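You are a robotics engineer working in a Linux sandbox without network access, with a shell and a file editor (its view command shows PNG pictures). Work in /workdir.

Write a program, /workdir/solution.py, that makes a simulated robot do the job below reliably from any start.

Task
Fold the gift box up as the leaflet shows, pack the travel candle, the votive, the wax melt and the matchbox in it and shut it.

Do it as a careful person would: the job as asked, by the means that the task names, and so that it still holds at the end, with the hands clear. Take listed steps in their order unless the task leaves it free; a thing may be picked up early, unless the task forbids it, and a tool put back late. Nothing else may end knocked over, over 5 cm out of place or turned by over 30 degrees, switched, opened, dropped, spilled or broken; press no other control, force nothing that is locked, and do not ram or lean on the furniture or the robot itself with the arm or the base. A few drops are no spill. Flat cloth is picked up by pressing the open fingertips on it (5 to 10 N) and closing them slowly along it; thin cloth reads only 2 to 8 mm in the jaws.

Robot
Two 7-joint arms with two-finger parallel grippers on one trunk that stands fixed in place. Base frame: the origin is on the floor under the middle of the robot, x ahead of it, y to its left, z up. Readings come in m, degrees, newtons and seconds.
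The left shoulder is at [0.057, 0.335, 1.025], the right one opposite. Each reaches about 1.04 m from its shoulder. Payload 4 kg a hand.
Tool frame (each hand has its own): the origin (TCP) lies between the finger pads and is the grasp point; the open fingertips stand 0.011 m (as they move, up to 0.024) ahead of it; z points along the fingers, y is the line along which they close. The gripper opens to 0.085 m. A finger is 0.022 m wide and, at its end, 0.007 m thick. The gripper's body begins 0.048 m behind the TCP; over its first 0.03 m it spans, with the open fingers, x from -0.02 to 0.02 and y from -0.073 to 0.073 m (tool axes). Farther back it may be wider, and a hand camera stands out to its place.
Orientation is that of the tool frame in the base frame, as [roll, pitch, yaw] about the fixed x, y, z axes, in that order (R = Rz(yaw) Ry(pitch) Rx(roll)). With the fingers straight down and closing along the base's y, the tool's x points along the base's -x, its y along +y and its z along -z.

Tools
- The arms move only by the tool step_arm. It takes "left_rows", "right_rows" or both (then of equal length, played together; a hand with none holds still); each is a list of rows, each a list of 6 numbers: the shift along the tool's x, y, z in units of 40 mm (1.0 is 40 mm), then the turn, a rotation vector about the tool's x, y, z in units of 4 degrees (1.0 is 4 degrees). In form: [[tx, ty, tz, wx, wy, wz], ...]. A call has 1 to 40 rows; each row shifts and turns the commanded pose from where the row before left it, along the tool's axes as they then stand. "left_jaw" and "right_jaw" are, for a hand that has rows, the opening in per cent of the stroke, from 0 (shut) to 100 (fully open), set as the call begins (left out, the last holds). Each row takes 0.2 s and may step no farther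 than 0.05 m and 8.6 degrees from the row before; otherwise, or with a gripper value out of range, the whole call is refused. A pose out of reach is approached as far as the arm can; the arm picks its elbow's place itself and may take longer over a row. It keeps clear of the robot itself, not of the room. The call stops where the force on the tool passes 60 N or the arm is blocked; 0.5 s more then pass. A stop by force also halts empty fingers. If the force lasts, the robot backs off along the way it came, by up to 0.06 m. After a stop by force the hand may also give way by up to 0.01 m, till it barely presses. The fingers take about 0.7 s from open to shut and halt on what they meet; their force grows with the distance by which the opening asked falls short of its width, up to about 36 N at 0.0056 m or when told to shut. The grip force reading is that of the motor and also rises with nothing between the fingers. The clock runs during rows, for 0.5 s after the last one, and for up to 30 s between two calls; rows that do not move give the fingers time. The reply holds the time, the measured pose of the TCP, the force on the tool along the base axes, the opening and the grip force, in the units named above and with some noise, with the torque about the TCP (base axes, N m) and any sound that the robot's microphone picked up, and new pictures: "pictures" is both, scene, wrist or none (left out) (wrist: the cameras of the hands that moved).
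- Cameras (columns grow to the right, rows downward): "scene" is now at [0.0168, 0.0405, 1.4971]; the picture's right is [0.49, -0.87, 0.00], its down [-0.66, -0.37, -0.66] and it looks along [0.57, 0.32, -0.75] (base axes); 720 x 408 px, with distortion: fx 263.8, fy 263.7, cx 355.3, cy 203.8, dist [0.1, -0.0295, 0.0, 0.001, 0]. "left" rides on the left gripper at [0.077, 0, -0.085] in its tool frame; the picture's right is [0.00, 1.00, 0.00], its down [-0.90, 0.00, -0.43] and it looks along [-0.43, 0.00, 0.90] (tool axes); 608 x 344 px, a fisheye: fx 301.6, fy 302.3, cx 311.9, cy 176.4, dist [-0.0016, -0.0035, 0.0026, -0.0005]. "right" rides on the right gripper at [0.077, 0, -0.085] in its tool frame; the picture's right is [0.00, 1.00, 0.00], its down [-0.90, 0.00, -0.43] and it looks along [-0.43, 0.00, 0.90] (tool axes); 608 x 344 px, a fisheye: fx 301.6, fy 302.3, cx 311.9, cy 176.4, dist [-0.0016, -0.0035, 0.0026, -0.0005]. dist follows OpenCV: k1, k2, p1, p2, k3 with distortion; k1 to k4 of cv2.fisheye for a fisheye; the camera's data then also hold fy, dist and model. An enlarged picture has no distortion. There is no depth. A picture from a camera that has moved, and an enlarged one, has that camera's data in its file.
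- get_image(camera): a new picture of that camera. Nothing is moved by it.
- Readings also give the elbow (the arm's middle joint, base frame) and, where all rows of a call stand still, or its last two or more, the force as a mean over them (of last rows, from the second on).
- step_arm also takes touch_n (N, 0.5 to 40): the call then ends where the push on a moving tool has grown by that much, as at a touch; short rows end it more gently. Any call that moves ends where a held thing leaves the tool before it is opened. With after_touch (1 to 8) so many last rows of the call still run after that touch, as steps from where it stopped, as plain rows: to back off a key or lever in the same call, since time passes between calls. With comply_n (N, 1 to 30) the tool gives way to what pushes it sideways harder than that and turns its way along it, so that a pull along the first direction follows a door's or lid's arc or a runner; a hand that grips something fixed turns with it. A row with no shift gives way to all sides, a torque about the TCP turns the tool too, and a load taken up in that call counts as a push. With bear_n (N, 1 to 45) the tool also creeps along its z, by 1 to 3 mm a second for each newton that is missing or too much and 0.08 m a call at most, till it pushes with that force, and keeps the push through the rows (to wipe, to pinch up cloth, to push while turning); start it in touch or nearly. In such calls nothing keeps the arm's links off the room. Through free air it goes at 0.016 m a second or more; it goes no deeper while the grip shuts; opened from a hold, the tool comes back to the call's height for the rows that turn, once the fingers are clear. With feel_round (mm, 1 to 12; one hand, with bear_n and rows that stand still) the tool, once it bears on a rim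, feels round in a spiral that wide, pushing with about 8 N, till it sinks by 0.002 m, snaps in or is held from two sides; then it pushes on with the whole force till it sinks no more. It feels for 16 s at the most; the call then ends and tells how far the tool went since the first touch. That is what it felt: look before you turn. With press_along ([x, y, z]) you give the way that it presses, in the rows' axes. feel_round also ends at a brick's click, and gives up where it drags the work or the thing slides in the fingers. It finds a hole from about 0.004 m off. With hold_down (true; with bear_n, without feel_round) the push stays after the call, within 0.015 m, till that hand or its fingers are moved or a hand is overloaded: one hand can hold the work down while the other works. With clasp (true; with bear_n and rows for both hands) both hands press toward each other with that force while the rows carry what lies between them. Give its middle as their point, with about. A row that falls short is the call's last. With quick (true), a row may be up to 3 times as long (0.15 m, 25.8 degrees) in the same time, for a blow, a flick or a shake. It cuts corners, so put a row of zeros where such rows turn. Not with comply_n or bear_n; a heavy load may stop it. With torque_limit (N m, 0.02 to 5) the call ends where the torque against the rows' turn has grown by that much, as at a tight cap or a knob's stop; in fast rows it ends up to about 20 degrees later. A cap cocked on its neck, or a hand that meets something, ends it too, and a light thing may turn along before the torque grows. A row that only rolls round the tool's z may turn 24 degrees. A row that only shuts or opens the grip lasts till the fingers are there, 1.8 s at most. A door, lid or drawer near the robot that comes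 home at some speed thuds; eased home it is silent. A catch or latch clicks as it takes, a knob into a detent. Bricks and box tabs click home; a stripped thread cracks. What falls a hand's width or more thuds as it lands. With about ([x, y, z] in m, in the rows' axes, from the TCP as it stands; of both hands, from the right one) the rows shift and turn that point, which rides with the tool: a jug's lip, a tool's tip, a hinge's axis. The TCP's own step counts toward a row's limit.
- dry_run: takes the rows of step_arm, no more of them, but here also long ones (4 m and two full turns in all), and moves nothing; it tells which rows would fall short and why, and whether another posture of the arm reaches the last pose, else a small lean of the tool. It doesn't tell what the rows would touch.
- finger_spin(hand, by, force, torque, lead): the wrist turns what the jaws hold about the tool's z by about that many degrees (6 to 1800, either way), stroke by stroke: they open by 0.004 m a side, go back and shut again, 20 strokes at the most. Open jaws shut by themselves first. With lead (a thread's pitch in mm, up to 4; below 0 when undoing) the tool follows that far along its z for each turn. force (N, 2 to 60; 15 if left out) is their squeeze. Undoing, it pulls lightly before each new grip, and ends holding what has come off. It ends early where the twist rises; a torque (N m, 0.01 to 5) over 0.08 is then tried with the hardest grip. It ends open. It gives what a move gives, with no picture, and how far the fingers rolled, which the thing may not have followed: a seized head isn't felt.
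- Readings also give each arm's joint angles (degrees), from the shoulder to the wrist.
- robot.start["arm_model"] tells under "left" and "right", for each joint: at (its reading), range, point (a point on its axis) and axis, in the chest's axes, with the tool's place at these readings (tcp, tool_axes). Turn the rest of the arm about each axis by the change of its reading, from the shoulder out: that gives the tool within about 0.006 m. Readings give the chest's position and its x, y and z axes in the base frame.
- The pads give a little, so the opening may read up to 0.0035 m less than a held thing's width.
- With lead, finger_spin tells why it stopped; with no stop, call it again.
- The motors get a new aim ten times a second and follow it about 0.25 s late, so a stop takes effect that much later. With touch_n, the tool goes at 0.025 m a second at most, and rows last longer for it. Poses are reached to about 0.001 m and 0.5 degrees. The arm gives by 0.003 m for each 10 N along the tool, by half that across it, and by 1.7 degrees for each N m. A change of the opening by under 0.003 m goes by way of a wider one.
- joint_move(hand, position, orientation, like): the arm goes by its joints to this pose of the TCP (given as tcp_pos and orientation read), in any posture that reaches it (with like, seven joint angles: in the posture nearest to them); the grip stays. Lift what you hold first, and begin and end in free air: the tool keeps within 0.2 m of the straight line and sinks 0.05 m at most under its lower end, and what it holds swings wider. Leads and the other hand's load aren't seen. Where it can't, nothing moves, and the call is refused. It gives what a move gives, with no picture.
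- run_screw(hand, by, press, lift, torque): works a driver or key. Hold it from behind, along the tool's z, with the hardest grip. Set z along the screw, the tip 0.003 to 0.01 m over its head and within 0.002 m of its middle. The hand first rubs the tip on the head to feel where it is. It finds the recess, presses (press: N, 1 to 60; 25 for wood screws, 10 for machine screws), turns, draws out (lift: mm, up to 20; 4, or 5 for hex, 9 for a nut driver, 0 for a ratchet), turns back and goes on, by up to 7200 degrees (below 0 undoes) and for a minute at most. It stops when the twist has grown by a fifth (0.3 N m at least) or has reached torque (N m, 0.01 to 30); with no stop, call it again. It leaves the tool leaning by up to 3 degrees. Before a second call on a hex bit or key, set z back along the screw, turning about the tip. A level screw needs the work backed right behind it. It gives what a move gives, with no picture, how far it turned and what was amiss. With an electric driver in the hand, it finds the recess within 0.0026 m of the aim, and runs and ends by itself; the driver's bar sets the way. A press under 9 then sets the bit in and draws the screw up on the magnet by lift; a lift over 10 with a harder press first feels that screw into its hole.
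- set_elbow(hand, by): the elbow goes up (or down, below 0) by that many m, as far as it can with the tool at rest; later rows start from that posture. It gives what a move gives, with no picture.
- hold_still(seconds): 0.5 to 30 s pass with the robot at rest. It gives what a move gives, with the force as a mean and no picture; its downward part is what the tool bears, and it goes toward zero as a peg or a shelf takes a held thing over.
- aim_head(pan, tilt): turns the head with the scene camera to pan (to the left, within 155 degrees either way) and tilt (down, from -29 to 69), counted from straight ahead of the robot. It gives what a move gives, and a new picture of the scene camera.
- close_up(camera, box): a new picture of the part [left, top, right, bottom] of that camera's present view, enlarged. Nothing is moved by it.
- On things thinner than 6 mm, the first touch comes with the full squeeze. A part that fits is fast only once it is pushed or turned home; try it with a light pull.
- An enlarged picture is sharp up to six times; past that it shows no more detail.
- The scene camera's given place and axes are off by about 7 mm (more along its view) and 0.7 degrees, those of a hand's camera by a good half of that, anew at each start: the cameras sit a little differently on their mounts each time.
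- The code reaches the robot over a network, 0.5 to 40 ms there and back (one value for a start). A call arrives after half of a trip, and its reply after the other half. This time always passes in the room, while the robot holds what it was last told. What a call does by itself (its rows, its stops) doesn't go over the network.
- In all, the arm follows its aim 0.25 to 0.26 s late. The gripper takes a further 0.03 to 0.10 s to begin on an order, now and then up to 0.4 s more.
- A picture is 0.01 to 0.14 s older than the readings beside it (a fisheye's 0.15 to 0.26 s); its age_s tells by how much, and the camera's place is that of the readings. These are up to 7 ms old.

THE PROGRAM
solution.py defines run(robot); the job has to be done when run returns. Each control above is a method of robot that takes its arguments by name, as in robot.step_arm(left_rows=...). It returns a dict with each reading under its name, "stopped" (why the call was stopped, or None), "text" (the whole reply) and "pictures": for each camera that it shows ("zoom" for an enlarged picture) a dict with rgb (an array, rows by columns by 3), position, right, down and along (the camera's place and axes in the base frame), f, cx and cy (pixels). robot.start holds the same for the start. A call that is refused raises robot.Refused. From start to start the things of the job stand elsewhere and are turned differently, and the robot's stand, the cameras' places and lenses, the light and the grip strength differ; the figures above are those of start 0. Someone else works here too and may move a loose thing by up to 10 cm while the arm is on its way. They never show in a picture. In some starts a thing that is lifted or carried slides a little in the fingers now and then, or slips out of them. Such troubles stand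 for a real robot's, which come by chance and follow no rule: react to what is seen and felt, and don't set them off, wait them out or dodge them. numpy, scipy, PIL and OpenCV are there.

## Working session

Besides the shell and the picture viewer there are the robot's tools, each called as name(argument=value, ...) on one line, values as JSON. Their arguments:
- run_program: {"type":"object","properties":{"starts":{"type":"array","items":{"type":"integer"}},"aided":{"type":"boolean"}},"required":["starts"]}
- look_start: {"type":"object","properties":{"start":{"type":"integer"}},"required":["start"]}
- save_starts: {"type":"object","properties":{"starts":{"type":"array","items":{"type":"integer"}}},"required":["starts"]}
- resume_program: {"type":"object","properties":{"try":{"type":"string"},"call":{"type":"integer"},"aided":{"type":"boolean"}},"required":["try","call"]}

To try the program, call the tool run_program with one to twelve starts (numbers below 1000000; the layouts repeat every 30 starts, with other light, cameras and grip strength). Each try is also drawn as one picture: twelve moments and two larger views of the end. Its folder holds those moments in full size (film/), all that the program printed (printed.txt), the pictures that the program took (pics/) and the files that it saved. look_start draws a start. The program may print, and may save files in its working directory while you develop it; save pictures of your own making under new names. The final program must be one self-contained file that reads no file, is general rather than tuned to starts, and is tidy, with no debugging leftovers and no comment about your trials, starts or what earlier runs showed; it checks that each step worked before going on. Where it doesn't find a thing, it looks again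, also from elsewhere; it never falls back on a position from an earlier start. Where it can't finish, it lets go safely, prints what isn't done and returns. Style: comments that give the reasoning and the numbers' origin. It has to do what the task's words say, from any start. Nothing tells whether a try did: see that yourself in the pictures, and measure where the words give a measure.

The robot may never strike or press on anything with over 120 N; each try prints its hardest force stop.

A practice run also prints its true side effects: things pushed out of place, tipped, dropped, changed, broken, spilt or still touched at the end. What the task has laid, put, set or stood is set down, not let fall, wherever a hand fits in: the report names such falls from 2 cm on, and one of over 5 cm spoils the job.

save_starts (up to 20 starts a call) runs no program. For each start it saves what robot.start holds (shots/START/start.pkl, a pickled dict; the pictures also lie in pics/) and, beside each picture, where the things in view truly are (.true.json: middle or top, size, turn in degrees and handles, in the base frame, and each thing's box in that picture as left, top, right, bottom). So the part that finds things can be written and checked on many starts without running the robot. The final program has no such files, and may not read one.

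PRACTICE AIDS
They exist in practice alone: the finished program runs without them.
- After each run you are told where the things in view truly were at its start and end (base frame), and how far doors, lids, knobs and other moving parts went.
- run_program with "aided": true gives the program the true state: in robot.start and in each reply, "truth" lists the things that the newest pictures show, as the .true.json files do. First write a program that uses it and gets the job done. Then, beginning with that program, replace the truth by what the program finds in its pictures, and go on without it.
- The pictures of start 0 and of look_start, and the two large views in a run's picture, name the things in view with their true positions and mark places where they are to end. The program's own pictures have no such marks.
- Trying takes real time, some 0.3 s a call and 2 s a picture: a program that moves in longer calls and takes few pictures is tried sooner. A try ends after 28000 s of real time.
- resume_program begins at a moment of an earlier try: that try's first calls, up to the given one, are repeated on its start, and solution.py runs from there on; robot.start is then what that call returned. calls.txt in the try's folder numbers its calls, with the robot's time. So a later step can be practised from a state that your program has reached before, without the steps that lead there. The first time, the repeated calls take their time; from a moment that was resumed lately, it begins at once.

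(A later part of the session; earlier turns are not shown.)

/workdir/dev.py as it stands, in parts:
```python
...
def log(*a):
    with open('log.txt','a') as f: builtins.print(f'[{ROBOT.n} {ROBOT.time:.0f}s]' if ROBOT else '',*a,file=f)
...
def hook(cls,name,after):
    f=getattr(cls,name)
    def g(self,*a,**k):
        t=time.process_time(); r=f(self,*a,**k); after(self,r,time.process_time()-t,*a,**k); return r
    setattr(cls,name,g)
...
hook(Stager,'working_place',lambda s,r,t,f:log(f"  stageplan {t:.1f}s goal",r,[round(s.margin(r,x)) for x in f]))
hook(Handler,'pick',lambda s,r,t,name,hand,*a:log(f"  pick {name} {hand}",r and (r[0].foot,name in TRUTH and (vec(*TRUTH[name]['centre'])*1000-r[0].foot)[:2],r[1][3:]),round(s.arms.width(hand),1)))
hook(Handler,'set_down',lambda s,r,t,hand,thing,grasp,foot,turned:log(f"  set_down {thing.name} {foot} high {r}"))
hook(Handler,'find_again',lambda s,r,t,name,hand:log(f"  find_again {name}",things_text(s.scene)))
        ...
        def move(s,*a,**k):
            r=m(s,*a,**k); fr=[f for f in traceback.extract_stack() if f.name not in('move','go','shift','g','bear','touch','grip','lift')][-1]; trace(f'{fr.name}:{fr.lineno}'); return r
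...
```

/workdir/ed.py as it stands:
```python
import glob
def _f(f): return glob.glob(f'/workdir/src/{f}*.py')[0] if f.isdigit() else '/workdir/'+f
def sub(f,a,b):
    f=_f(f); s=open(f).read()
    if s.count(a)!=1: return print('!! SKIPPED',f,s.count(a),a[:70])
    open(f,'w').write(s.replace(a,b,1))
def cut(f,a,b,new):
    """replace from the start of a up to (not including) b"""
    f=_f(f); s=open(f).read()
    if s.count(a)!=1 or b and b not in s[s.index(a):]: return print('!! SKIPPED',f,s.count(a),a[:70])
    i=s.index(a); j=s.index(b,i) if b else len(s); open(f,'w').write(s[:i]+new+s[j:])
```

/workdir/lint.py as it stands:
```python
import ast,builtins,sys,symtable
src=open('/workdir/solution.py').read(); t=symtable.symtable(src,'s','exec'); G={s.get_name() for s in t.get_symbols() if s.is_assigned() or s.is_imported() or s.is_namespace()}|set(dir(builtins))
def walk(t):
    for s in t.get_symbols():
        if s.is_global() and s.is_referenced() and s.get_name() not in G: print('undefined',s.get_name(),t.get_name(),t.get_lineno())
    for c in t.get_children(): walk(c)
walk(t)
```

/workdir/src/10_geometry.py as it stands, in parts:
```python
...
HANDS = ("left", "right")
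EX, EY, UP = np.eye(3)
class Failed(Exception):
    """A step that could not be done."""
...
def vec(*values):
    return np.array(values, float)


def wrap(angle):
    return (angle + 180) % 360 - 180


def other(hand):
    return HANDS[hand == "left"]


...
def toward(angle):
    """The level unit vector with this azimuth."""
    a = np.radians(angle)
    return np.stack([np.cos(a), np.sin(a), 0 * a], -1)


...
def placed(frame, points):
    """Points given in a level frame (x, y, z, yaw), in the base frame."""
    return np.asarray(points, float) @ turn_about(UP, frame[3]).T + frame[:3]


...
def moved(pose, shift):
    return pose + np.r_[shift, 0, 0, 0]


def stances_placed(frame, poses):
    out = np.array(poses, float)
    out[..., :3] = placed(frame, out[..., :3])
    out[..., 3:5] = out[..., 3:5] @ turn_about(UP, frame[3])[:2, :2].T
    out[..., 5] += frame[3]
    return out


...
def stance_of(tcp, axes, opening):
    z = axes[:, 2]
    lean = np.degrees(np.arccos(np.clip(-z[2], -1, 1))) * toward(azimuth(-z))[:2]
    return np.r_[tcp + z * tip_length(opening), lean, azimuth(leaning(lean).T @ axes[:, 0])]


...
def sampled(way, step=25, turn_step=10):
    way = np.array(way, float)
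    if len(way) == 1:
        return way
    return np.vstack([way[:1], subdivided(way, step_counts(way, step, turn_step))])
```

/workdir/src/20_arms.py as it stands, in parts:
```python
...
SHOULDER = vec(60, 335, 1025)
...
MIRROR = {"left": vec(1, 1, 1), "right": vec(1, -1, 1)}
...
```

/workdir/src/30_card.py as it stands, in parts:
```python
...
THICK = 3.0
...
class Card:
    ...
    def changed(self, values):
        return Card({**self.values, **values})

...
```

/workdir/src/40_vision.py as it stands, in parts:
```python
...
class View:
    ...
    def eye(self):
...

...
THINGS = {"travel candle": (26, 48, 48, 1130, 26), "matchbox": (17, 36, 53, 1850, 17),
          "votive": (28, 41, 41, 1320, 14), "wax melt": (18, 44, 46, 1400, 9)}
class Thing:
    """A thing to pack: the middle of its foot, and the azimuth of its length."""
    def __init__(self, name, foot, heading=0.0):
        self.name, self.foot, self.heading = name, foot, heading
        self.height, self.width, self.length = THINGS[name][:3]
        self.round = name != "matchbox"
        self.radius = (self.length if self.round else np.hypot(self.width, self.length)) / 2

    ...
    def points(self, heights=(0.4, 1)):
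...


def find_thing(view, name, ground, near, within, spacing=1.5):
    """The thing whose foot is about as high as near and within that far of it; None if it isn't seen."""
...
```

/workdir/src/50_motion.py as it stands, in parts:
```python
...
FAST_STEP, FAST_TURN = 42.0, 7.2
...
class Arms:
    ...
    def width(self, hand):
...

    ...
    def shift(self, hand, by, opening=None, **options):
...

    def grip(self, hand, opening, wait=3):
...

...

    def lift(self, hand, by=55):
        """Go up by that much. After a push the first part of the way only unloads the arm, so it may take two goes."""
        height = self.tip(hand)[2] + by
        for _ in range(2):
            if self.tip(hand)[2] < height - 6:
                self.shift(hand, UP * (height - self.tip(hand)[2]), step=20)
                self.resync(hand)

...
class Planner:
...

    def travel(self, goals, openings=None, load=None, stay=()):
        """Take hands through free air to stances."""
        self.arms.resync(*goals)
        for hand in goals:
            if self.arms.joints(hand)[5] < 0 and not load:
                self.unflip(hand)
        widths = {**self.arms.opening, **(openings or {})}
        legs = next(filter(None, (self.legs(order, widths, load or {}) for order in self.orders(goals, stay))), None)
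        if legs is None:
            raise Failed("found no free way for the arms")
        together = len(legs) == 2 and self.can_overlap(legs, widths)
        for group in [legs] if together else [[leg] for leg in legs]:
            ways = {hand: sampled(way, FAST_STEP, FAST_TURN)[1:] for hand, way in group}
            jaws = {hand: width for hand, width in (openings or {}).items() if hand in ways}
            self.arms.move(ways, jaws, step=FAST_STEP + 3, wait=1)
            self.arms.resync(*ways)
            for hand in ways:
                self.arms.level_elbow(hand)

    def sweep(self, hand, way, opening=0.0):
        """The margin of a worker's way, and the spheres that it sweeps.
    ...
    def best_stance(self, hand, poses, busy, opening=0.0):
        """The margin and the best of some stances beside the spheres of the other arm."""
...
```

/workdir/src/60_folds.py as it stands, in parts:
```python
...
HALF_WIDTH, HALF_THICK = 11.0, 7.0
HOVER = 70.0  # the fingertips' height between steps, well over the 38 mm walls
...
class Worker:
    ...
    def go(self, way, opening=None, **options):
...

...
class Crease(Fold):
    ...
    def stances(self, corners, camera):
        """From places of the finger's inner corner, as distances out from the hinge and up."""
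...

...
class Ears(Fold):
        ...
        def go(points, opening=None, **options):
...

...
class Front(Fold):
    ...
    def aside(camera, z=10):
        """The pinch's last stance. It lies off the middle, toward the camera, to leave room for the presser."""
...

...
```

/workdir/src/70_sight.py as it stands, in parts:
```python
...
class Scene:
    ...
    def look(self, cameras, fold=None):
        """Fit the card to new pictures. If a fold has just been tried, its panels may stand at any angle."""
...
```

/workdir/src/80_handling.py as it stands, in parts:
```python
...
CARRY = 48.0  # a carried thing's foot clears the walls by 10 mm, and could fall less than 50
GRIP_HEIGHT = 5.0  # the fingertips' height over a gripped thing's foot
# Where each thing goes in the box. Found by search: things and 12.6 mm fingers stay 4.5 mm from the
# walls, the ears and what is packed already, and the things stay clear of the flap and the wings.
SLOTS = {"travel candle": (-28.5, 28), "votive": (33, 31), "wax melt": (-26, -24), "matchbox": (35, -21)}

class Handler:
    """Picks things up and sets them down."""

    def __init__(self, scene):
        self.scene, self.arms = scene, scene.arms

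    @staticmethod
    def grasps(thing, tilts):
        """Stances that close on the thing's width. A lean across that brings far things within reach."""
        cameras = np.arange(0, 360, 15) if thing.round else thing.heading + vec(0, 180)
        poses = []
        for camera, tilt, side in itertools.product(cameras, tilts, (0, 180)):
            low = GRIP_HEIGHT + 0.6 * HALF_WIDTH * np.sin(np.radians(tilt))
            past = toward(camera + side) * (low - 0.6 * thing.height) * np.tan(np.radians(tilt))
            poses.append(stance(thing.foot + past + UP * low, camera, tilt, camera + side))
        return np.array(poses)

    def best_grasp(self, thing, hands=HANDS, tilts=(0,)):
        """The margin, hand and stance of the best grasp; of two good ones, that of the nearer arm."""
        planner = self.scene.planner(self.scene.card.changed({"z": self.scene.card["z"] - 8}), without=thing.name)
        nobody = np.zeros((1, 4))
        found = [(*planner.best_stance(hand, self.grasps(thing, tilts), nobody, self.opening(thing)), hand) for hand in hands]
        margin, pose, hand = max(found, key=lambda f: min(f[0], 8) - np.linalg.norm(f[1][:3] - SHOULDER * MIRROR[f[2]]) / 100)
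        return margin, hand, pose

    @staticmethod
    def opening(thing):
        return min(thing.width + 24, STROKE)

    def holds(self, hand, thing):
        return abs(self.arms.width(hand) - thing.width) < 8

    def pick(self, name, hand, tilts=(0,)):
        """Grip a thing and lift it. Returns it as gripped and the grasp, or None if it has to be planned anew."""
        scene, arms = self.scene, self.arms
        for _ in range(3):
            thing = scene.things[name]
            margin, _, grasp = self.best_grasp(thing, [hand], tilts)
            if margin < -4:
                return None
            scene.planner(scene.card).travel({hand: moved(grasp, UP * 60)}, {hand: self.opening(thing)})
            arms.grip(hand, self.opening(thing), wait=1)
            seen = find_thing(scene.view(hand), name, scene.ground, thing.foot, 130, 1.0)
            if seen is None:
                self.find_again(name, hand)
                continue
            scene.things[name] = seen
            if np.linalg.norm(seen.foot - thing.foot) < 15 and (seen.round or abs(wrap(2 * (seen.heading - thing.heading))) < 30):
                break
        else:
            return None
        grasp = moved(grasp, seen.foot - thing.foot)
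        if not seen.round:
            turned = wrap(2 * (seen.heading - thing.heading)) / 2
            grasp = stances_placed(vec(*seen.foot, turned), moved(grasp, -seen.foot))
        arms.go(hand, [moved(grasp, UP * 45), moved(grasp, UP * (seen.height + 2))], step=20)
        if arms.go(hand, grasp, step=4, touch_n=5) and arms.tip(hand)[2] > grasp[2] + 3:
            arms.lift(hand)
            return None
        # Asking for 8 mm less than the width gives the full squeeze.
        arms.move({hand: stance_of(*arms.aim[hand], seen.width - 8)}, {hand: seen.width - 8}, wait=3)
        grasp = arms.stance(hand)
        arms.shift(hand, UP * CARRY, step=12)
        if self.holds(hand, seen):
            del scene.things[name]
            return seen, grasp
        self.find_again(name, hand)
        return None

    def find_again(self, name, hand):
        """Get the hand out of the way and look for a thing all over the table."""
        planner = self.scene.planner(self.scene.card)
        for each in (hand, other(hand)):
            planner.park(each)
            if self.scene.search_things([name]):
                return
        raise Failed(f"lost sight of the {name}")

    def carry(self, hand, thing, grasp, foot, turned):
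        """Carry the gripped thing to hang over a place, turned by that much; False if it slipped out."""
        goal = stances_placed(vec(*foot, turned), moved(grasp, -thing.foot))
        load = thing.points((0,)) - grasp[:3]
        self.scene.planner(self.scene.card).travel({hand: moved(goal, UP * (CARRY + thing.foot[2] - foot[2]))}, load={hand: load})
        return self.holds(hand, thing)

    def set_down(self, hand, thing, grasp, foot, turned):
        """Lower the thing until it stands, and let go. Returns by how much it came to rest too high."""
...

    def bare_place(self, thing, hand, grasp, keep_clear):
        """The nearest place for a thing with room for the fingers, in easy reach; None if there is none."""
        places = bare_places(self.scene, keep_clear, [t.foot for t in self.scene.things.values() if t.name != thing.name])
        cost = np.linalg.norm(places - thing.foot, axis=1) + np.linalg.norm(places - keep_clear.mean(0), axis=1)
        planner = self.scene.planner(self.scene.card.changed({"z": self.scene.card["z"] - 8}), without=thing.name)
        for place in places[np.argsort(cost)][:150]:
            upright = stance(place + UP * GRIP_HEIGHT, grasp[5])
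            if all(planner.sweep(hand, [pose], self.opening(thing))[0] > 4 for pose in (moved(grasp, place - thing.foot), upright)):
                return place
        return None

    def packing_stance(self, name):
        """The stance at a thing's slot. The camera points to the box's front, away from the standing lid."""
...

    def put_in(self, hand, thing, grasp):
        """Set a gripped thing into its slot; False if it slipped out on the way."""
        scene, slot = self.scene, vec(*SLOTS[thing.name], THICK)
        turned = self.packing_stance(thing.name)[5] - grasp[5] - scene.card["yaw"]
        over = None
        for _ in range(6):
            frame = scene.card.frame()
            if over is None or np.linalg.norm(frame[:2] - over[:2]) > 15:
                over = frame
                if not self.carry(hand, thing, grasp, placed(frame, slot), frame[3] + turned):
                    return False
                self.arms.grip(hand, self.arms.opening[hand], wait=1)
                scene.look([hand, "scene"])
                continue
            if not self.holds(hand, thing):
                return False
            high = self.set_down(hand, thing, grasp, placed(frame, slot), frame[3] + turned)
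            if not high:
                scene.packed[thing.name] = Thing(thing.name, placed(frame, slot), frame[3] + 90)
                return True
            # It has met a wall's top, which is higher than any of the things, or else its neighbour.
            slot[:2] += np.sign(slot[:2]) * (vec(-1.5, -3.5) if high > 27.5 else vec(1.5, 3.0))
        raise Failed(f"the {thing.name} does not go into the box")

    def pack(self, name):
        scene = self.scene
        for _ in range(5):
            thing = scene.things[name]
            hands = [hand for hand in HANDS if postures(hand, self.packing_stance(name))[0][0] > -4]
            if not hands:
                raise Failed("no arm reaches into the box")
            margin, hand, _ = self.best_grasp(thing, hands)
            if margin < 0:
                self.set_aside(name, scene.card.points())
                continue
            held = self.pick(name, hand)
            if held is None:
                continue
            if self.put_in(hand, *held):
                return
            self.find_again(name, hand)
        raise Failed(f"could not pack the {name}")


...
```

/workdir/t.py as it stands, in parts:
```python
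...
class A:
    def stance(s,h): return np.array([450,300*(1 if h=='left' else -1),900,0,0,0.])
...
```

View /workdir/pics/m.png

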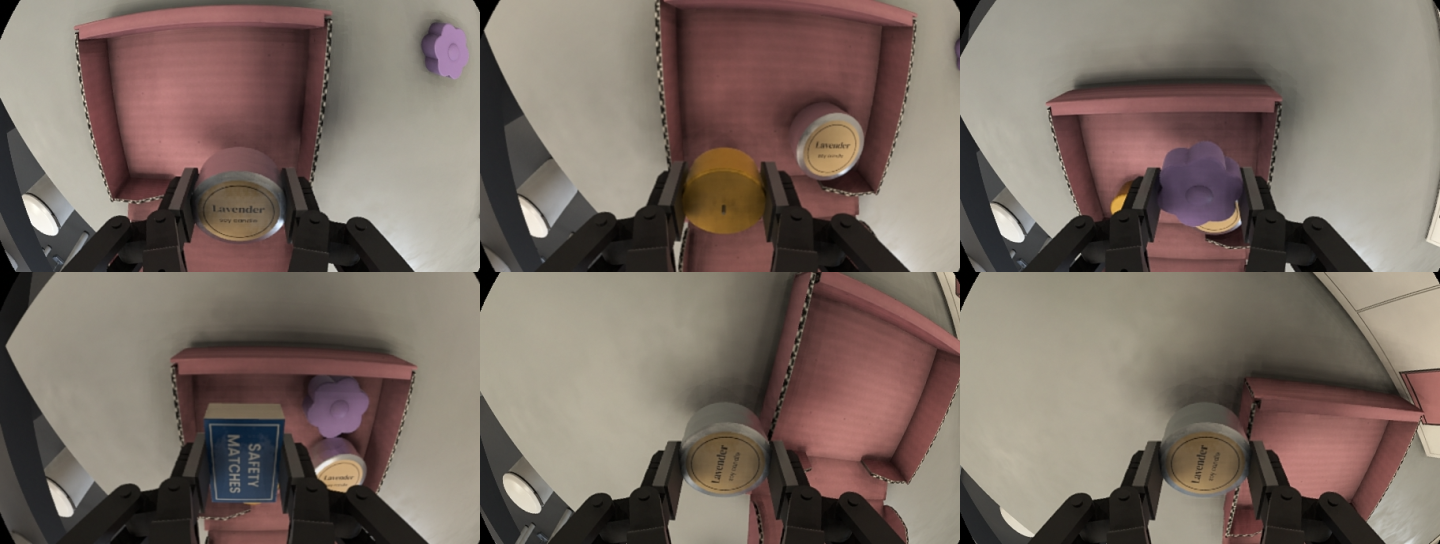

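```bash
cd /workdir; cat > e1.py <<'E'
from ed import *
cut('80','class Handler:','    def find_again(','''class Handler:
    """Picks things up and sets them down."""

    def __init__(self, scene):
        self.scene, self.arms = scene, scene.arms

    @staticmethod
    def grasps(thing, across, tilts):
        """Stances that close on the thing's width, or across that. A lean brings far things within reach."""
        cameras = np.arange(0, 360, 15) if thing.round else thing.heading + across + vec(0, 180)
        poses = []
        for camera, tilt, side in itertools.product(cameras, tilts, (0, 180)):
            low = GRIP_HEIGHT + 0.6 * HALF_WIDTH * np.sin(np.radians(tilt))
            past = toward(camera + side) * (low - 0.6 * thing.height) * np.tan(np.radians(tilt))
            poses.append(stance(thing.foot + past + UP * low, camera, tilt, camera + side))
        return np.array(poses)

    def best_grasp(self, thing, hands=HANDS, any_way=False):
        """The margin, hand, stance and span of the best grasp; of two good ones, that of the nearer arm.

        Only an upright grasp on a thing's width fits into the box; any other will do for moving it aside.
        """
        planner = self.scene.planner(self.scene.card.changed({"z": self.scene.card["z"] - 8}), without=thing.name)
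        spans = [(0, thing.width)] + [(90, thing.length)] * (any_way and not thing.round)
        found = []
        for hand, (across, span) in itertools.product(hands, spans):
            poses = self.grasps(thing, across, (0, 15, 30, 42) if any_way else (0,))
            margin, pose = planner.best_stance(hand, poses, np.zeros((1, 4)), span + PLAY)
            found.append((margin, hand, pose, span))
        return max(found, key=lambda f: min(f[0], 8) - np.linalg.norm(f[2][:3] - SHOULDER * MIRROR[f[1]]) / 100)

    def holds(self, hand, thing):
        return thing.width - 8 < self.arms.width(hand) < thing.length + 8 and self.arms.width(hand) > self.arms.opening[hand] + 2

    def sag(self, hand, thing):
        """How far a held thing has slid down, to about 3 mm: it then seems shifted toward the hand's camera."""
        view, tip = self.scene.view(hand), self.arms.tip(hand)
        seen = find_thing(view, thing.name, self.scene.ground, tip, 40, 1.0)
        ray = view.eye() - tip - UP * thing.level
        return max((seen.foot - tip)[:2] @ ray[:2] * ray[2] / (ray[:2] @ ray[:2]), 0) if seen else 0.0

    def pick(self, name, hand, any_way=False):
        """Grip a thing and lift it. Returns it as gripped and the grasp, or None if it has to be planned anew."""
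        scene, arms = self.scene, self.arms
        for _ in range(3):
            thing = scene.things[name]
            margin, _, grasp, span = self.best_grasp(thing, [hand], any_way)
            if margin < -4:
                return None
            scene.planner(scene.card).travel({hand: moved(grasp, UP * 60)}, {hand: span + PLAY})
            arms.grip(hand, span + PLAY, wait=1)
            seen = find_thing(scene.view(hand), name, scene.ground, thing.foot, 130, 1.0)
            if seen is None:
                self.find_again(name, hand)
                continue
            scene.things[name] = seen
            if np.linalg.norm(seen.foot - thing.foot) < 15 and (seen.round or abs(wrap(2 * (seen.heading - thing.heading))) < 30):
                break
        else:
            return None
        grasp = moved(grasp, seen.foot - thing.foot)
        if not seen.round:
            turned = wrap(2 * (seen.heading - thing.heading)) / 2
            grasp = stances_placed(vec(*seen.foot, turned), moved(grasp, -seen.foot))
        arms.go(hand, [moved(grasp, UP * 45), moved(grasp, UP * (seen.height + 2))], step=20)
        if arms.go(hand, grasp, step=4, touch_n=5) and arms.tip(hand)[2] > grasp[2] + 3:
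            arms.lift(hand)
            return None
        # Asking for 8 mm less than the span gives the full squeeze.
        arms.move({hand: stance_of(*arms.aim[hand], span - 8)}, {hand: span - 8}, wait=3)
        grasp = arms.stance(hand)
        arms.shift(hand, UP * CARRY, step=12)
        if self.holds(hand, seen):
            del scene.things[name]
            return seen, grasp
        self.find_again(name, hand)
        return None

''')
cut('80','    def carry(','    def bare_place(','''    def carry(self, hand, thing, grasp, foot, turned, short=0):
        """Carry the gripped thing to hang over a place, turned by that much; False if it slipped out."""
        goal = stances_placed(vec(*foot, turned), moved(grasp, -thing.foot))
        self.arms.lift(hand, grasp[2] + CARRY - self.arms.tip(hand)[2], within=3)
        self.scene.planner(self.scene.card).travel({hand: np.r_[goal[:2], grasp[2] + CARRY, goal[3:]]},
                                                   load={hand: thing.points((0,)) - grasp[:3]}, short=short)
        return self.holds(hand, thing)

    def lower(self, hand, thing, grasp, foot, turned):
        """Lower the gripped thing until it stands. Returns by how much it came to rest too high."""
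        arms = self.arms
        goal = stances_placed(vec(*foot, turned), moved(grasp, -thing.foot))
        arms.go(hand, np.r_[goal[:2], arms.stance(hand)[2], goal[3:]])
        arms.go(hand, moved(goal, -UP * 10), step=4, touch_n=3)
        return arms.stance(hand)[2] - goal[2]

    def let_go(self, hand):
        """Open by 3 mm a side, which is all the room that the box leaves, and rise."""
        arms, opening = self.arms, self.arms.opening[hand] + 13
        arms.move({hand: stance_of(*arms.aim[hand], opening)}, {hand: opening}, wait=3)
        arms.lift(hand, HOVER)

    def set_aside(self, name, keep_clear):
        """Move a thing to a bare place, away from some points."""
        scene = self.scene
        for _ in range(4):
            thing = scene.things[name]
            _, hand, grasp, span = self.best_grasp(thing, any_way=True)
            if self.bare_place(thing, hand, grasp, span + PLAY, keep_clear) is None:
                hand = other(hand)
            held = self.pick(name, hand, any_way=True)
            if held is None:
                continue
            thing, grasp = held
            foot = self.bare_place(thing, hand, grasp, self.arms.width(hand) + PLAY, keep_clear)
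            if foot is not None and not self.carry(hand, thing, grasp, foot, 0):
                self.find_again(name, hand)
                continue
            place = thing.foot if foot is None else foot
            self.lower(hand, thing, grasp, place, 0)
            self.let_go(hand)
            scene.things[name] = Thing(name, place, thing.heading)
            if foot is not None:
                return
        raise Failed(f"could not move the {name} aside")

''')
sub('80','def bare_place(self, thing, hand, grasp, keep_clear):','def bare_place(self, thing, hand, grasp, opening, keep_clear):')
sub('80','planner.sweep(hand, [pose], self.opening(thing))[0] > 4','planner.sweep(hand, [pose], opening)[0] > 4')
cut('80','    def put_in(','    def pack(','''    def put_in(self, hand, thing, grasp):
        """Set a gripped thing into its slot; False if it slipped out on the way."""
        scene, slot = self.scene, vec(*SLOTS[thing.name], THICK)
        turned = self.packing_stance(thing.name)[5] - grasp[5] - scene.card["yaw"]
        frame, over = scene.card.frame(), None
        # A halt short of the box shows whether the thing has slid down too far to clear the wall.
        if not self.carry(hand, thing, grasp, placed(frame, slot), frame[3] + turned, short=150):
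            return False
        for _ in range(7):
            frame, hung = scene.card.frame(), moved(grasp, UP * self.sag(hand, thing))
            if over is None or np.linalg.norm(frame[:2] - over[:2]) > 15:
                over = frame
                if not self.carry(hand, thing, hung, placed(frame, slot), frame[3] + turned):
                    return False
                self.arms.grip(hand, self.arms.opening[hand], wait=1)
                scene.look([hand, "scene"])
                continue
            high = self.lower(hand, thing, hung, placed(frame, slot), frame[3] + turned)
            if not self.holds(hand, thing):
                self.arms.lift(hand, HOVER)
                return False
            if high < 12:
                self.let_go(hand)
                scene.packed[thing.name] = Thing(thing.name, placed(frame, slot), frame[3] + 90)
                return True
            # It has met a wall's top, which is higher than any of the things, or else its neighbour.
            self.arms.lift(hand, CARRY - high)
            slot[:2] += np.sign(slot[:2]) * (vec(-1.5, -3.5) if high > 30 else vec(1.5, 3.0))
        raise Failed(f"the {thing.name} does not go into the box")

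''')
sub('80','margin, hand, _ = self.best_grasp(thing, hands)','margin, hand = self.best_grasp(thing, hands)[:2]')
sub('80',"GRIP_HEIGHT = 5.0  # the fingertips' height over a gripped thing's foot\n","GRIP_HEIGHT = 5.0  # the open fingertips' height over the table; they come down by that much as they shut\nPLAY = 24.0  # the fingers open that much wider than what they are to grip\n")
sub('40','self.height, self.width, self.length = THINGS[name][:3]','self.height, self.width, self.length, _, self.level = THINGS[name]')
sub('50','def lift(self, hand, by=55):','def lift(self, hand, by=55, within=6):')
sub('50','if self.tip(hand)[2] < height - 6:','if self.tip(hand)[2] < height - within:')
sub('50','''load=None, stay=()):
        """Take hands through free air to stances."""''','''load=None, stay=(), short=0):
        """Take hands through free air to stances; with a load, only to that far short of them."""''')
sub('50','''            ways = {hand: sampled(way, FAST_STEP, FAST_TURN)[1:] for hand, way in group}
''','''            ways = {hand: sampled(way, FAST_STEP, FAST_TURN) for hand, way in group}
            for hand, way in ways.items():
                near = np.linalg.norm(way[:, :2] - way[-1, :2], axis=1) < short * (hand in (load or {}))
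                ways[hand] = way[1:np.argmax(near)] if near[:2].sum() == 0 and near.any() else way[:1] if near.any() else way[1:]
''')
E
python3 e1.py; python3 - <<'E'
import os; os.chdir('/workdir')
from ed import *
sub('50','''            ways = {hand: sampled(way, FAST_STEP, FAST_TURN) for hand, way in group}
            for hand, way in ways.items():
                near = np.linalg.norm(way[:, :2] - way[-1, :2], axis=1) < short * (hand in (load or {}))
                ways[hand] = way[1:np.argmax(near)] if near[:2].sum() == 0 and near.any() else way[:1] if near.any() else way[1:]
''','''            ways = {hand: sampled(way, FAST_STEP, FAST_TURN)[1:] for hand, way in group}
            for hand in ways.keys() & (load if short else {}):
                count = np.argmax(np.linalg.norm(ways[hand][:, :2] - ways[hand][-1, :2], axis=1) < short)
                ways[hand] = ways[hand][:count] if count else self.arms.stance(hand)
''')
s=open('dev.py').read()
s=s.replace("""hook(Handler,'set_down',lambda s,r,t,hand,thing,grasp,foot,turned:log(f"  set_down {thing.name} {foot} high {r}"))""","""hook(Handler,'lower',lambda s,r,t,hand,thing,grasp,foot,turned:log(f"  set_down {thing.name} {foot} high {r:.1f}"))
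hook(Handler,'sag',lambda s,r,t,hand,thing:r>5 and log(f"  sag {r:.1f}"))""").replace("lambda s,r,t,name,hand,*a:log","lambda s,r,t,name,hand,*a,**k:log")
open('dev.py','w').write(s)
E
./B; python3 lint.py; cat src/60_*
```

```text
# ---------------------------------------------------------------------------------------------
# The folds as ways of the fingertips
# ---------------------------------------------------------------------------------------------
# A crease springs back by about half of its deepest bend, so a panel that is to stand upright is
# first laid right over. Shut fingers are 22 mm wide on their flat sides, and 14 mm thick at the
# bevelled end. The flat side lifts a cut edge by friction; the bevel would press it down.

HALF_WIDTH, HALF_THICK = 11.0, 7.0
HOVER = 70.0  # the fingertips' height between steps, well over the 38 mm walls


def profile(points, camera, x=0.0, tilt=0.0):
    """Stances from (y, z) points in one upright plane; the hand leans toward +y."""
    return stances([(x, y, z) for y, z in points], camera, tilt, 90)


def pressing_stances(spots, tilts, leans=range(0, 360, 20), cameras=range(0, 360, 30)):
    """Stances in which the lowest corner or edge of the shut fingertips is on one of the spots."""
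    poses = np.array([stance(*choice) for choice in itertools.product(spots, cameras, tilts, leans)])
    axes = tool_pose(poses, 0)[1]
    poses[:, :3] += (axes[:, :, :2] * (np.tanh(6 * axes[:, 2:, :2]) * (HALF_WIDTH, HALF_THICK))).sum(2)
    return poses


def clear_of_card(poses, states):
    """Those stances whose hand stays off the card's raised panels in all of these states."""
    points = np.vstack([Card(dict(state, x=0, y=0, z=0, yaw=0)).points() for state in states])
    tcp, axes = tool_pose(poses, 0)
    model = hand_spheres(0)
    centres = tcp[:, None] + model[:, :3] @ axes.transpose(0, 2, 1)
    gaps = cKDTree(points[points[:, 2] > 8]).query(centres)[0] - model[:, 3]
    return poses[(gaps.min(1) > 4) & ((centres[:, :, 2] - model[:, 3])[:, FINGER_SPHERES:].min(1) > 20)]


SIDES_UP = {f"{side} side": 90 for side in SIDE_NAME.values()}
EARS_IN = {name: 90 for name in PANELS if name.endswith("ear")}
TRAY = {**SIDES_UP, **EARS_IN, "front": 90, "top": 87, "inner": 92}
FLAP_REST = 60  # the flap is left springy: only its rubbing on the front wall keeps the lid shut
LID_READY = {**TRAY, "flap": FLAP_REST, "left wing": 92, "right wing": 92}
LID_PANELS = ("back", "lid", "flap", "left wing", "right wing")


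class Worker:
    """The hand that folds. Its ways are given in the fold's frame, which gives way together with the holding hand."""

    def __init__(self, scene, hand, frame, camera):
        self.scene, self.arms, self.hand, self.camera = scene, scene.arms, hand, camera
        self.holder = other(hand)
        self.origin, self.anchor = frame, self.arms.tip(self.holder)

    def frame(self):
        if self.anchor is None:
            return self.origin
        return self.origin + np.r_[(self.arms.tip(self.holder) - self.anchor)[:2], 0, 0]

    def go(self, way, opening=None, **options):
        return self.arms.go(self.hand, stances_placed(self.frame(), way), opening, **options)

    def release(self):
        """Take the holding hand off the card."""
        if self.anchor is not None:
            self.origin, self.anchor = self.frame(), None
        self.arms.lift(self.holder, self.origin[2] + HOVER - self.arms.tip(self.holder)[2])

    def relax(self):
        self.arms.resync(self.hand)

    def lift_edge(self, hinge, length, push, top, camera):
        """Press against a flat panel's cut edge and take it along its arc, up to that angle.

        hinge is a frame whose y points out along the panel. The finger slides in on the table, as
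        the edge is only 3 mm high. Where it stops tells the edge's place better than a picture does.
        """
        arms, hand = self.arms, self.hand
        inward = toward(self.frame()[3] + hinge[3] - 90)
        self.go(stances(placed(hinge, [(0, length + HALF_WIDTH + 5, z) for z in (50, 6)]), camera), wait=1)
        arms.touch(hand, -UP * 12)
        arms.bear(hand, -UP, 2, inward * 5, step=1, wait=1)
        arms.bear(hand, inward, push, wait=6)
        error = length + HALF_WIDTH + 0.5 - local(hinge, local(self.frame(), arms.tip(hand)))[1]
        if abs(error) > 12:
            raise Blocked("the fingers missed the card's edge")
        self.origin = self.origin + np.r_[inward * error, 0]
        start = arms.stance(hand)
        arms.go(hand, [moved(start, inward * (length * (1 - np.cos(a)) + 1) + UP * length * np.sin(a))
                       for a in np.radians(np.arange(5, top + 1, 5))])


class Fold:
    """A step for two hands, in the box's frame.

    ways are the worker's whole ways, by the azimuth of its camera. holds are the stances from which
    the other hand can hold the card down. presses are that hand's second stances, if it needs any.
    result holds the angles that the step should leave, mishaps those that failures may leave, and
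    least those that count as done.
    """

    opening = 0.0
    force = 28.0  # the holder's push; with the table's friction it outweighs the worker's 18 N
    presses = None
    mishaps = [{}]

    def frame(self, card):
        return card.frame()

    def held(self, card):
        """The card as it lies once it is held down."""
        return card

    def low_points(self, height=10):
        """Where the working hand comes down below that height."""
        tcp, axes = tool_pose(sampled(next(iter(self.ways.values()))), 0)
        model = hand_spheres(0)
        centres = tcp[:, None] + model[:, :3] @ axes.transpose(0, 2, 1)
        return centres[centres[..., 2] - model[:, 3] < height]

    def done(self, card):
        return all(card[name] >= angle for name, angle in self.least.items())

    def plan(self, planner, frame, caution=0.0):
        """The margin, the worker, its camera's azimuth and the holder's stance that suit best.

        caution asks for more room between the arms.
        """
        best = (HOPELESS, None, None, None)
        sweeps = [(*planner.sweep(hand, stances_placed(frame, way), self.opening), hand, camera)
                  for hand in HANDS for camera, way in self.ways.items()]
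        for margin, busy, hand, camera in sorted(sweeps, key=lambda sweep: -sweep[0]):
            if margin > best[0]:
                busy = busy + (0, 0, 0, caution)
                beside, hold = planner.best_stance(other(hand), stances_placed(frame, self.holds), busy)
                margin = min(margin, beside + caution / 2)
            if margin > best[0] and self.presses is not None:
                margin = min(margin, planner.best_stance(other(hand), stances_placed(frame, self.presses), busy[-1])[0])
            if margin > best[0]:
                best = (margin, hand, camera, hold)
        return best


class Crease(Fold):
    """Lift a panel by its edge, get under it and bend it. With a force to press it, it is laid right over."""

    def __init__(self, name, length, push, press, spots, state):
        self.name, self.length, self.push, self.press = name, length, push, press
        self.task = f"fold up the {name}"
        self.result, self.least = ({name: 92}, {name: 60}) if press else ({name: FLAP_REST}, {name: FLAP_REST - 18})
        _, hinge, axis, outline = PANELS[name]
        middle = hinge + axis * ((outline.mean(0) - hinge) @ axis)
        self.hinge = vec(*middle[:2], 0, azimuth(np.cross(UP, axis)) - 90)
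        # Places of the finger's inner corner. Let go, the lifted panel stays some 25 degrees up. The
        # corner then runs round the hinge on the panel's outer face, 6.5 mm from its edge.
        radius = length - 6.5
        self.back_off = [(length + 4, 18), (length + 0.7 * push + 4, 6)]
        self.under = [(length + 2, 3), (length - 4, 5), (0.55 * length, 0.42 * length), (0.2 * length, 0.58 * length)]
        self.over = [self.on_face(angle, radius) for angle in (100, 115, 130)]
        self.away = [self.on_face(angle, radius + more) for angle, more in ((115, 2), (80, 6), (60, 22))]
        if press:  # the flat tip on the free edge has the longest lever
            self.over += [self.on_face(angle, radius) for angle in (145, 160, 170)] + [self.on_face(163, length + 3.5)]
            self.away = [self.on_face(angle, radius + more) for angle, more in ((150, 4), (120, 12), (100, 22))]
        self.hover = (length + 5, HOVER)
        points = [self.hover, (length + 20, 0), self.over[2], self.over[-1]]
        self.ways = {self.hinge[3] + side: self.stances(points, self.hinge[3] + side) for side in (90, -90)}
        states = [{**state, name: angle} for angle in (90, 130, 170)]
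        self.holds = clear_of_card(pressing_stances(spots, (20, 28, 36)), states)

    def frame(self, card):
        return card.lid_frame() if self.name in LID_PANELS else card.frame()

    def held(self, card):
        """Pressing the lid to the table tips the tray up."""
        return card.changed({"base": -card["back"] - card["lid"]}) if self.name in LID_PANELS else card

    @staticmethod
    def on_face(angle, radius):
        return (radius * toward(angle) + THICK / 2 * toward(angle - 90))[:2] + (0, THICK / 2)

    def stances(self, corners, camera):
        """From places of the finger's inner corner, as distances out from the hinge and up."""
        return stances(placed(self.hinge, [(0, out + HALF_WIDTH, z) for out, z in corners]), camera)

    def work(self, worker):
        camera = worker.camera
        if worker.scene.card[self.name] < 20:
            worker.lift_edge(self.hinge, self.length, self.push, 50, camera)
            worker.go(self.stances(self.back_off, camera), step=10)
            worker.relax()
        else:
            worker.go(self.stances(self.back_off, camera), step=20)
        worker.go(self.stances(self.under + self.over, camera), step=6)
        if self.press:
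            worker.arms.press(worker.hand, self.press, wait=4)
        worker.go(self.stances(self.away + [self.hover], camera), step=14)


def side_crease(sx):
    """The ears meet the flat card when their wall is laid over. That stops it early and bends them outward."""
    name = SIDE_NAME[sx]
    fold = Crease(f"{name} side", SIDE_EDGE - SIDE_HINGE, 14, 40, [(-30 * sx, y, THICK) for y in (-25, 0, 25)], SIDES_UP)
    fold.result = {f"{name} side": 81, f"{name} front ear": -25, f"{name} back ear": -25}
    return fold


def wing_crease(sx):
    return Crease(f"{SIDE_NAME[sx]} wing", WING_EDGE - WING_HINGE, 18, 20, [(-25 * sx, y, THICK) for y in (140, 170)], LID_READY)


def flap_crease():
    return Crease("flap", FLAP_EDGE - FLAP_HINGE, 18, None, [(x, 140, THICK) for x in (-25, 0, 25)], TRAY)


class Ears(Fold):
    """Sweep the two ears of a standing side wall round, and pinch them flat against its inside.

    Only the full bend leaves an ear square. One that overhangs the back wall's crease jams that wall.
    """

    opening = 44.0

    def __init__(self, sx):
        self.sx = sx
        self.task = f"turn in the {SIDE_NAME[sx]} ears"
        self.names = {sy: f"{SIDE_NAME[sx]} {end} ear" for sy, end in ((-1, "front"), (1, "back"))}
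        self.result, self.least = dict.fromkeys(self.names.values(), 88), dict.fromkeys(self.names.values(), 72)
        outline = [(115, 0, HOVER), (115, 58, 8), (74, 97, 7), (52, 84, 9), (74, 0, 9)]
        points = [(sx * x, sy * y, z) for sy in (-1, 1) for x, y, z in outline]
        self.ways = {camera: stances(points, camera) for camera in (-90, 90)}
        holds = pressing_stances([(-32 * sx, 0, THICK)], (20, 28, 36))
        self.holds = clear_of_card(holds, [{**SIDES_UP, **EARS_IN}])

    def work(self, worker):
        def go(points, opening=None, **options):
            worker.go(stances(np.multiply(points, (self.sx, sy, 1)), worker.camera), opening, **options)

        # An arc round the ear's hinge, high enough to clear the flat card. It ends in line with the wall.
        angles, radii = vec(-68, -48, -30, -14, 0), vec(39, 36, 33, 31, 29)
        arc = vec(74, EAR_HINGE, 7) + radii[:, None] * toward(90 + angles)
        for sy, name in self.names.items():
            if worker.scene.card[name] < self.least[name]:
                go([(115, 56, 52), (115, 58, 8)], 0, step=25)
                go(arc, step=14)
                # The open fingers pass to either side of the wall, and the inner one takes the ear along.
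                go([(74, 89, 9)], self.opening, wait=2)
                go([(74, 40, 9)], step=8)
                go([(69.5, 38, 9)], 4, step=2, wait=2)
                go([(74, 40, 9)], self.opening, step=2)
                go([(74, 80, 9), (74, 80, 52)], step=14)
        go([(90, 40, HOVER)], 0)


class Front(Fold):
    """Raise the front wall, roll the inner wall over it, pinch the two together and press the tabs home."""

    task = "fold the front wall over and lock it"
    result, least = {"front": 89, "top": 87, "inner": 92, **dict.fromkeys([*SIDES_UP, "left front ear", "right front ear"], 89)}, {"front": 75}
    mishaps = [{"front": 52, "top": 54, "inner": inner} for inner in (10, 30, 55)] + [{"front": 45, "top": 36, "inner": 8}, {}]
    opening = 34.0  # spread out, the two walls span 40 mm; in less than that the inner one can't spring up
    # Places of the shut fingers' inner corner. The inner wall is lifted first and then pushed on, which
    # raises the front wall too. Pushed down into the box, it gets a crease that an open finger can bend.
    back_off = [(-133, 32), (-148, 20), (-148, 5)]
    roll = [(-132, 5), (-125, 15), (-114, 31), (-100, 44), (-88, 51), (-73, 56), (-58, 57), (-45, 54), (-40, 48), (-38, 42),
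            (-30, 38), (-18, 36), (-19, 20), (-22, 4)]
    unroll = [(-20, 35), (-30, 72), (-118, 72)]
    # Places of the open hand's outer fingertip, and its lean away from the box. That finger raises the front
    # wall while the inner one turns the inner wall down. An open finger curls up at a few newtons on
    # its back; leaning so, both are loaded on their pads.
    straddle = [(-150, 55, 35), (-108, 33, 35), (-88, 28, 35), (-74, 25, 35), (-66, 23, 35), (-66, 21, 20), (-66, 16, 6)]

    def __init__(self):
        points = [(-155, HOVER), (-160, 5), (-100, 50), (-30, 36), (-31, 10), (-129, HOVER)]
        # The hand rolls with its flat side and then turns a quarter, to close across the wall.
        self.ways = {(camera, spun): np.vstack([profile(points, camera), self.astride(spun), profile([(-53, 4)], spun), self.aside(spun)])
                     for camera in (-90, 90) for spun in (camera + 90, camera - 90)}
        spots = [(x, y, THICK) for x, y in ((-18, 36), (0, 38), (18, 36))]
        self.holds = clear_of_card(pressing_stances(spots, (20, 28, 36)), [TRAY])
        # The presser lays its 22 mm edge across the wall's ridge; a corner would slide off it.
        self.presses = np.vstack([pressing_stances([(54 * sx, -57, WALL_HEIGHT)], (30, 36, 42), [lean], (lean - 90, lean + 90))
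                                  for sx in (-1, 1) for lean in 90 - 90 * sx + vec(-30, -15, 0, 15, 30)])

    def astride(self, camera):
        return np.array([stance((0, *vec(y, z) + self.opening / 2 * toward(tilt)[:2]), camera, tilt, -90) for y, z, tilt in self.straddle])

    @staticmethod
    def aside(camera, z=10):
        """The pinch's last stance. It lies off the middle, toward the camera, to leave room for the presser."""
        return profile([(-EAR_HINGE, z)], camera, 28 * toward(camera)[0])

    def work(self, worker):
        arms, hand, card = worker.arms, worker.hand, worker.scene.card
        camera, spun = worker.camera

        def go(corners, **options):
            worker.go(profile(np.subtract(corners, (HALF_WIDTH, 0)), camera), **options)

        if card["front"] + card["top"] + card["inner"] < 20:
            worker.lift_edge(vec(0, -102, 0, 180), 36.5, 10, 70, camera)
            go(self.back_off[:1], step=12)
        if card["front"] < 40:
            go(self.back_off[1:], step=12)
            worker.relax()
            go(self.roll, step=8)
        go(self.unroll if card["front"] < 40 else self.unroll[-1:], step=15)
        worker.relax()
        worker.go(self.astride(spun)[:1], self.opening)
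        worker.go(self.astride(spun)[1:], step=5)
        # The wall's edge sticks to the pad until it hangs 50 degrees down, so the fingers narrow before they sink.
        # The tabs scrape over the floor. They jam there if the wall is pushed on its face, which also
        # pushes it down; so the inner finger goes to the floor between them and pushes the cut edge.
        worker.go(profile([(-53, 13), (-52.5, 3)], spun), 28, step=3)
        arms.press(hand, 6, wait=3)
        worker.go(profile([(-56, 3)], spun), 20, step=3, wait=1)
        worker.go(profile([(-EAR_HINGE, 4)], spun), 5, step=2, wait=4)
        if arms.width(hand) < 16:  # the two walls and the ears between them are 10 mm thick
            worker.go(np.vstack([profile([(-EAR_HINGE, 10)], spun), self.aside(spun)]), 13, step=6)
            arms.grip(hand, 8)
            self.press_home(worker)
        arms.grip(hand, self.opening, wait=2)
        worker.go(self.aside(spun, HOVER + 10), step=20)

    def press_home(self, worker):
        """The other hand presses on the wall's top until the tabs click into their slots."""
        arms, presser = worker.arms, worker.holder
        worker.release()
        planner = worker.scene.planner(worker.scene.card.changed(self.result))
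        pose = worker.scene.planner().best_stance(presser, stances_placed(worker.frame(), self.presses), arms.spheres(worker.hand))[1]
        planner.travel({presser: moved(pose, UP * 22)}, stay=[worker.hand])
        arms.touch(presser, -UP * 26)
        for force in (18, 32, 44):
            arms.press(presser, force, wait=6)
        arms.lift(presser, 40)


# A hand that leans back this far gets its fingertip behind the lid, with its knuckle just clear of it.
# It turns a knuckle to the lid: on its flat sides the lid's end would catch under the camera or the plug.
LID_TILT = 36.0
LID_MISHAPS = [{"back": back, "lid": lid} for back in range(0, 91, 15) for lid in range(0, 100, 8)]


def leaning_at(y, z, tilt=LID_TILT):
    """A stance that leans back from the box, by the place of the fingertips' front edge."""
    tip = vec(y, z) + HALF_THICK * toward(-tilt)[:2]
    return stance((0, tip[0], max(tip[1], 1.5 + HALF_THICK * np.sin(np.radians(tilt)))), 0, tilt, 90)


def behind_lid(back, lid, distance, tilt=LID_TILT):
    """The leaning stance whose front edge is on the lid's outer face, that far from its hinge."""
    return leaning_at(*lid_point(back, lid, distance) + THICK / 2 * toward(back + lid - 90)[:2], tilt)


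def behind_wall(*angles):
    """Leaning stances on the back wall's outer face, 7 mm from its top."""
    return [behind_lid(angle, 0, -7) for angle in angles]


def facing(camera, poses):
    return np.c_[np.array(poses)[:, :5], np.full(len(poses), camera)]


class Back(Fold):
    """Stand the lid up, carry the back wall up by friction on the lid's foot, and then push the wall itself.

    The lid's crease is the weaker by a third, so a push far up the lid bends only that.
    """

    result, least, mishaps = {"back": 44, "lid": 36}, {"back": 30, "lid": 0}, LID_MISHAPS
    wall = [leaning_at(125, 20), leaning_at(112, 0)] + behind_wall(22, 40, 55, 70, 84)
    away = behind_wall(70, 50) + [leaning_at(125, 20), leaning_at(170, 40), leaning_at(190, 110)]

    def __init__(self, task, length, state):
        self.task, self.length = task, length
        self.end, back = LID_HINGE + length, state.get("back", 2)
        # The fingertip stays near the lid's end until the lid is steeper than the hand, and then goes down it.
        self.rise = [leaning_at(self.end + 14, z) for z in (50, 0)] + [leaning_at(self.end - 22, 0)]
        self.rise += [behind_lid(back + 2, lid - back, length - short) for lid, short in ((17, 26), (32, 26), (47, 24), (62, 22), (77, 25))]
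        self.rise += [behind_lid(back, lid - back, distance) for lid, distance in ((91, 80), (92, 22), (88, 12))]
        self.carry = [behind_lid(*place) for place in ((back, 86 - back, 10), (17, 80, 11), (30, 76, 12), (45, 70, 12), (56, 66, 12))]
        self.rise.append(moved(self.carry[0], EY * 2))
        self.ways = {(camera, spun): np.vstack([profile([(self.end + 16, HOVER), (self.end + 16, 5)], camera),
                                                facing(spun, [*self.rise[1::2], self.wall[-1], self.away[-1]])])
                     for camera in (-90, 90) for spun in (camera + 90, camera - 90)}
        # At the very end the lid may lean on the holding hand; its crease gives at about 1 N.
        states = [{**state, "back": back, "lid": lid} for back, lid in ((2, 90), (30, 80), (50, 68), (70, 42))]
        spots = [(x, y, THICK) for x in (-25, 0, 25) for y in (-20, -6, 8)]
        self.holds = clear_of_card(pressing_stances(spots, (20, 28, 36)), states)

    def work(self, worker):
        arms, hand, card = worker.arms, worker.hand, worker.scene.card
        camera, spun = worker.camera
        inward = toward(worker.frame()[3] - 90)
        if lid_point(card["back"], card["lid"], self.length)[1] < 22:
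            worker.lift_edge(vec(0, 85, 0, 0), self.end - 85, 6, 45, camera)
            worker.go(profile([(self.end - 25, 100), (self.end + 5, 65), (self.end + 25, 45)], camera), step=15)
            worker.relax()
        worker.go(facing(spun, self.rise), step=14)
        arms.bear(hand, inward, 8, wait=5)
        felt = local(worker.frame(), arms.stance(hand)[:3]) - self.carry[0][:3]
        worker.go(facing(spun, [moved(pose, felt) for pose in self.carry[1:] + self.carry[2:3]]), step=4)
        worker.go(facing(spun, self.wall[:1]), step=8)
        worker.relax()
        worker.go(facing(spun, self.wall[1:]), step=6)
        arms.bear(hand, inward, 12, wait=4)
        worker.go(facing(spun, self.away), step=14)


class LayBack(Fold):
    """Lay the lid back on the table, where its flap and wings can be creased."""

    task = "lay the lid back"
    result, least, mishaps = {"back": 10, "lid": 13}, {"back": 0, "lid": 0}, LID_MISHAPS
    arc = [(50, 200), (50, 148)] + [(BACK_HINGE, 4) + (radius * toward(angle))[:2] - (HALF_WIDTH, 0) for angle, radius in
                                    ((75, 142), (60, 142), (45, 142), (30, 142), (15, 140), (3, 138))]

    def __init__(self):
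        self.ways = {camera: profile(self.arc[::2] + [(190, 3), (120, 3)], camera) for camera in (-90, 0, 180)}
        spots = [(x, y, THICK) for x in (-25, 0, 25) for y in (-12, 8)]
        self.holds = clear_of_card(pressing_stances(spots, (20, 28, 36)), [{**TRAY, **Back.result}])

    def done(self, card):
        return card["back"] + card["lid"] < 36

    def work(self, worker):
        worker.go(profile(self.arc + [(180, 30), (120, 34)], worker.camera), step=15)
        worker.go(profile([(120, 5)], worker.camera), step=6)
        worker.arms.press(worker.hand, 15, wait=3)
        worker.go(profile([(130, HOVER + 10)], worker.camera), step=20)


def on_lid(back, lid, distance, tilt):
    """The leaning stance whose fingertips are pressed 2 mm into the lid, with their middle that far from its hinge."""
    lift = THICK / 2 + HALF_THICK * abs(np.sin(np.radians(back + lid + tilt))) - 2
    return stance((0, *lid_point(back, lid, distance) + lift * toward(back + lid - 90)[:2]), 0, tilt, 90)


class Shut(Fold):
    """Push the back wall up and the lid over, while the other hand stands on the front wall and tucks the flap in."""

    task = "shut the lid"
    result, least, mishaps = {"back": 88, "lid": 93, "flap": 85}, {"back": 75, "lid": 82}, LID_MISHAPS
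    force = 20.0
    # A push 22 mm up the lid raises the back wall first. The finger must not slide up, or it lifts the box's back.
    entry = [leaning_at(190, HOVER), leaning_at(150, 48)]
    entry += [behind_lid(*place, 22) for place in ((45, 42), (58, 36), (72, 32), (84, 32), (86, 44))]
    entry += [on_lid(*place) for place in ((91, 50, 24, 32), (91, 57, 32, 29), (91, 63, 42, 27))]
    # The lid's way on, and how much of its lean the holding hand keeps. That hand rocks upright to bend the
    # flap in, lets it slide down behind the wall, and leans out again to let the lid's edge by.
    tuck = [(on_lid(*place), share) for *place, share in ((91, 63, 42, 27, 0.6), (91, 67, 43, 27, 0), (91, 77, 46, 24, 0),
                                                           (91, 82, 48, 21, 0.2), (91, 87, 48, 18, 0.4), (91, 87, 48, 18, 1))]
    flush = on_lid(91, 90, 48, 16)

    def __init__(self):
        self.ways = {camera: facing(camera, [*self.entry[::3], self.flush]) for camera in (0, 180)}
        self.holds = np.array([stance((x, -64, WALL_HEIGHT), -90, tilt, lean)
                               for x in (-25, 0, 25) for tilt, lean in ((28, -90), (32, -120), (32, -60))])

    def work(self, worker):
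        arms, hand, camera = worker.arms, worker.hand, worker.camera

        def follows():
            """Whether the lid has come along; the arm gives 3 mm to its spring."""
            return arms.tip(hand)[2] - arms.stance(hand)[2] < 7

        worker.go(facing(camera, self.entry[1:]), step=4)
        if follows():
            leaning_out = arms.stance(worker.holder)
            for pose, share in self.tuck:
                arms.move({hand: stances_placed(worker.frame(), facing(camera, [pose])),
                           worker.holder: leaning_out * (1, 1, 1, share, share, 1)}, step=2)
        if follows():
            worker.release()
            worker.go(facing(camera, [self.flush]), step=1, wait=2)
            arms.shift(hand, UP * 15, step=3)
            arms.shift(hand, UP * 60, step=12)
        else:  # let it up while the box is still held, as it springs back hard enough to shove the box
            worker.go(facing(camera, self.entry[::-1]), step=8)
```

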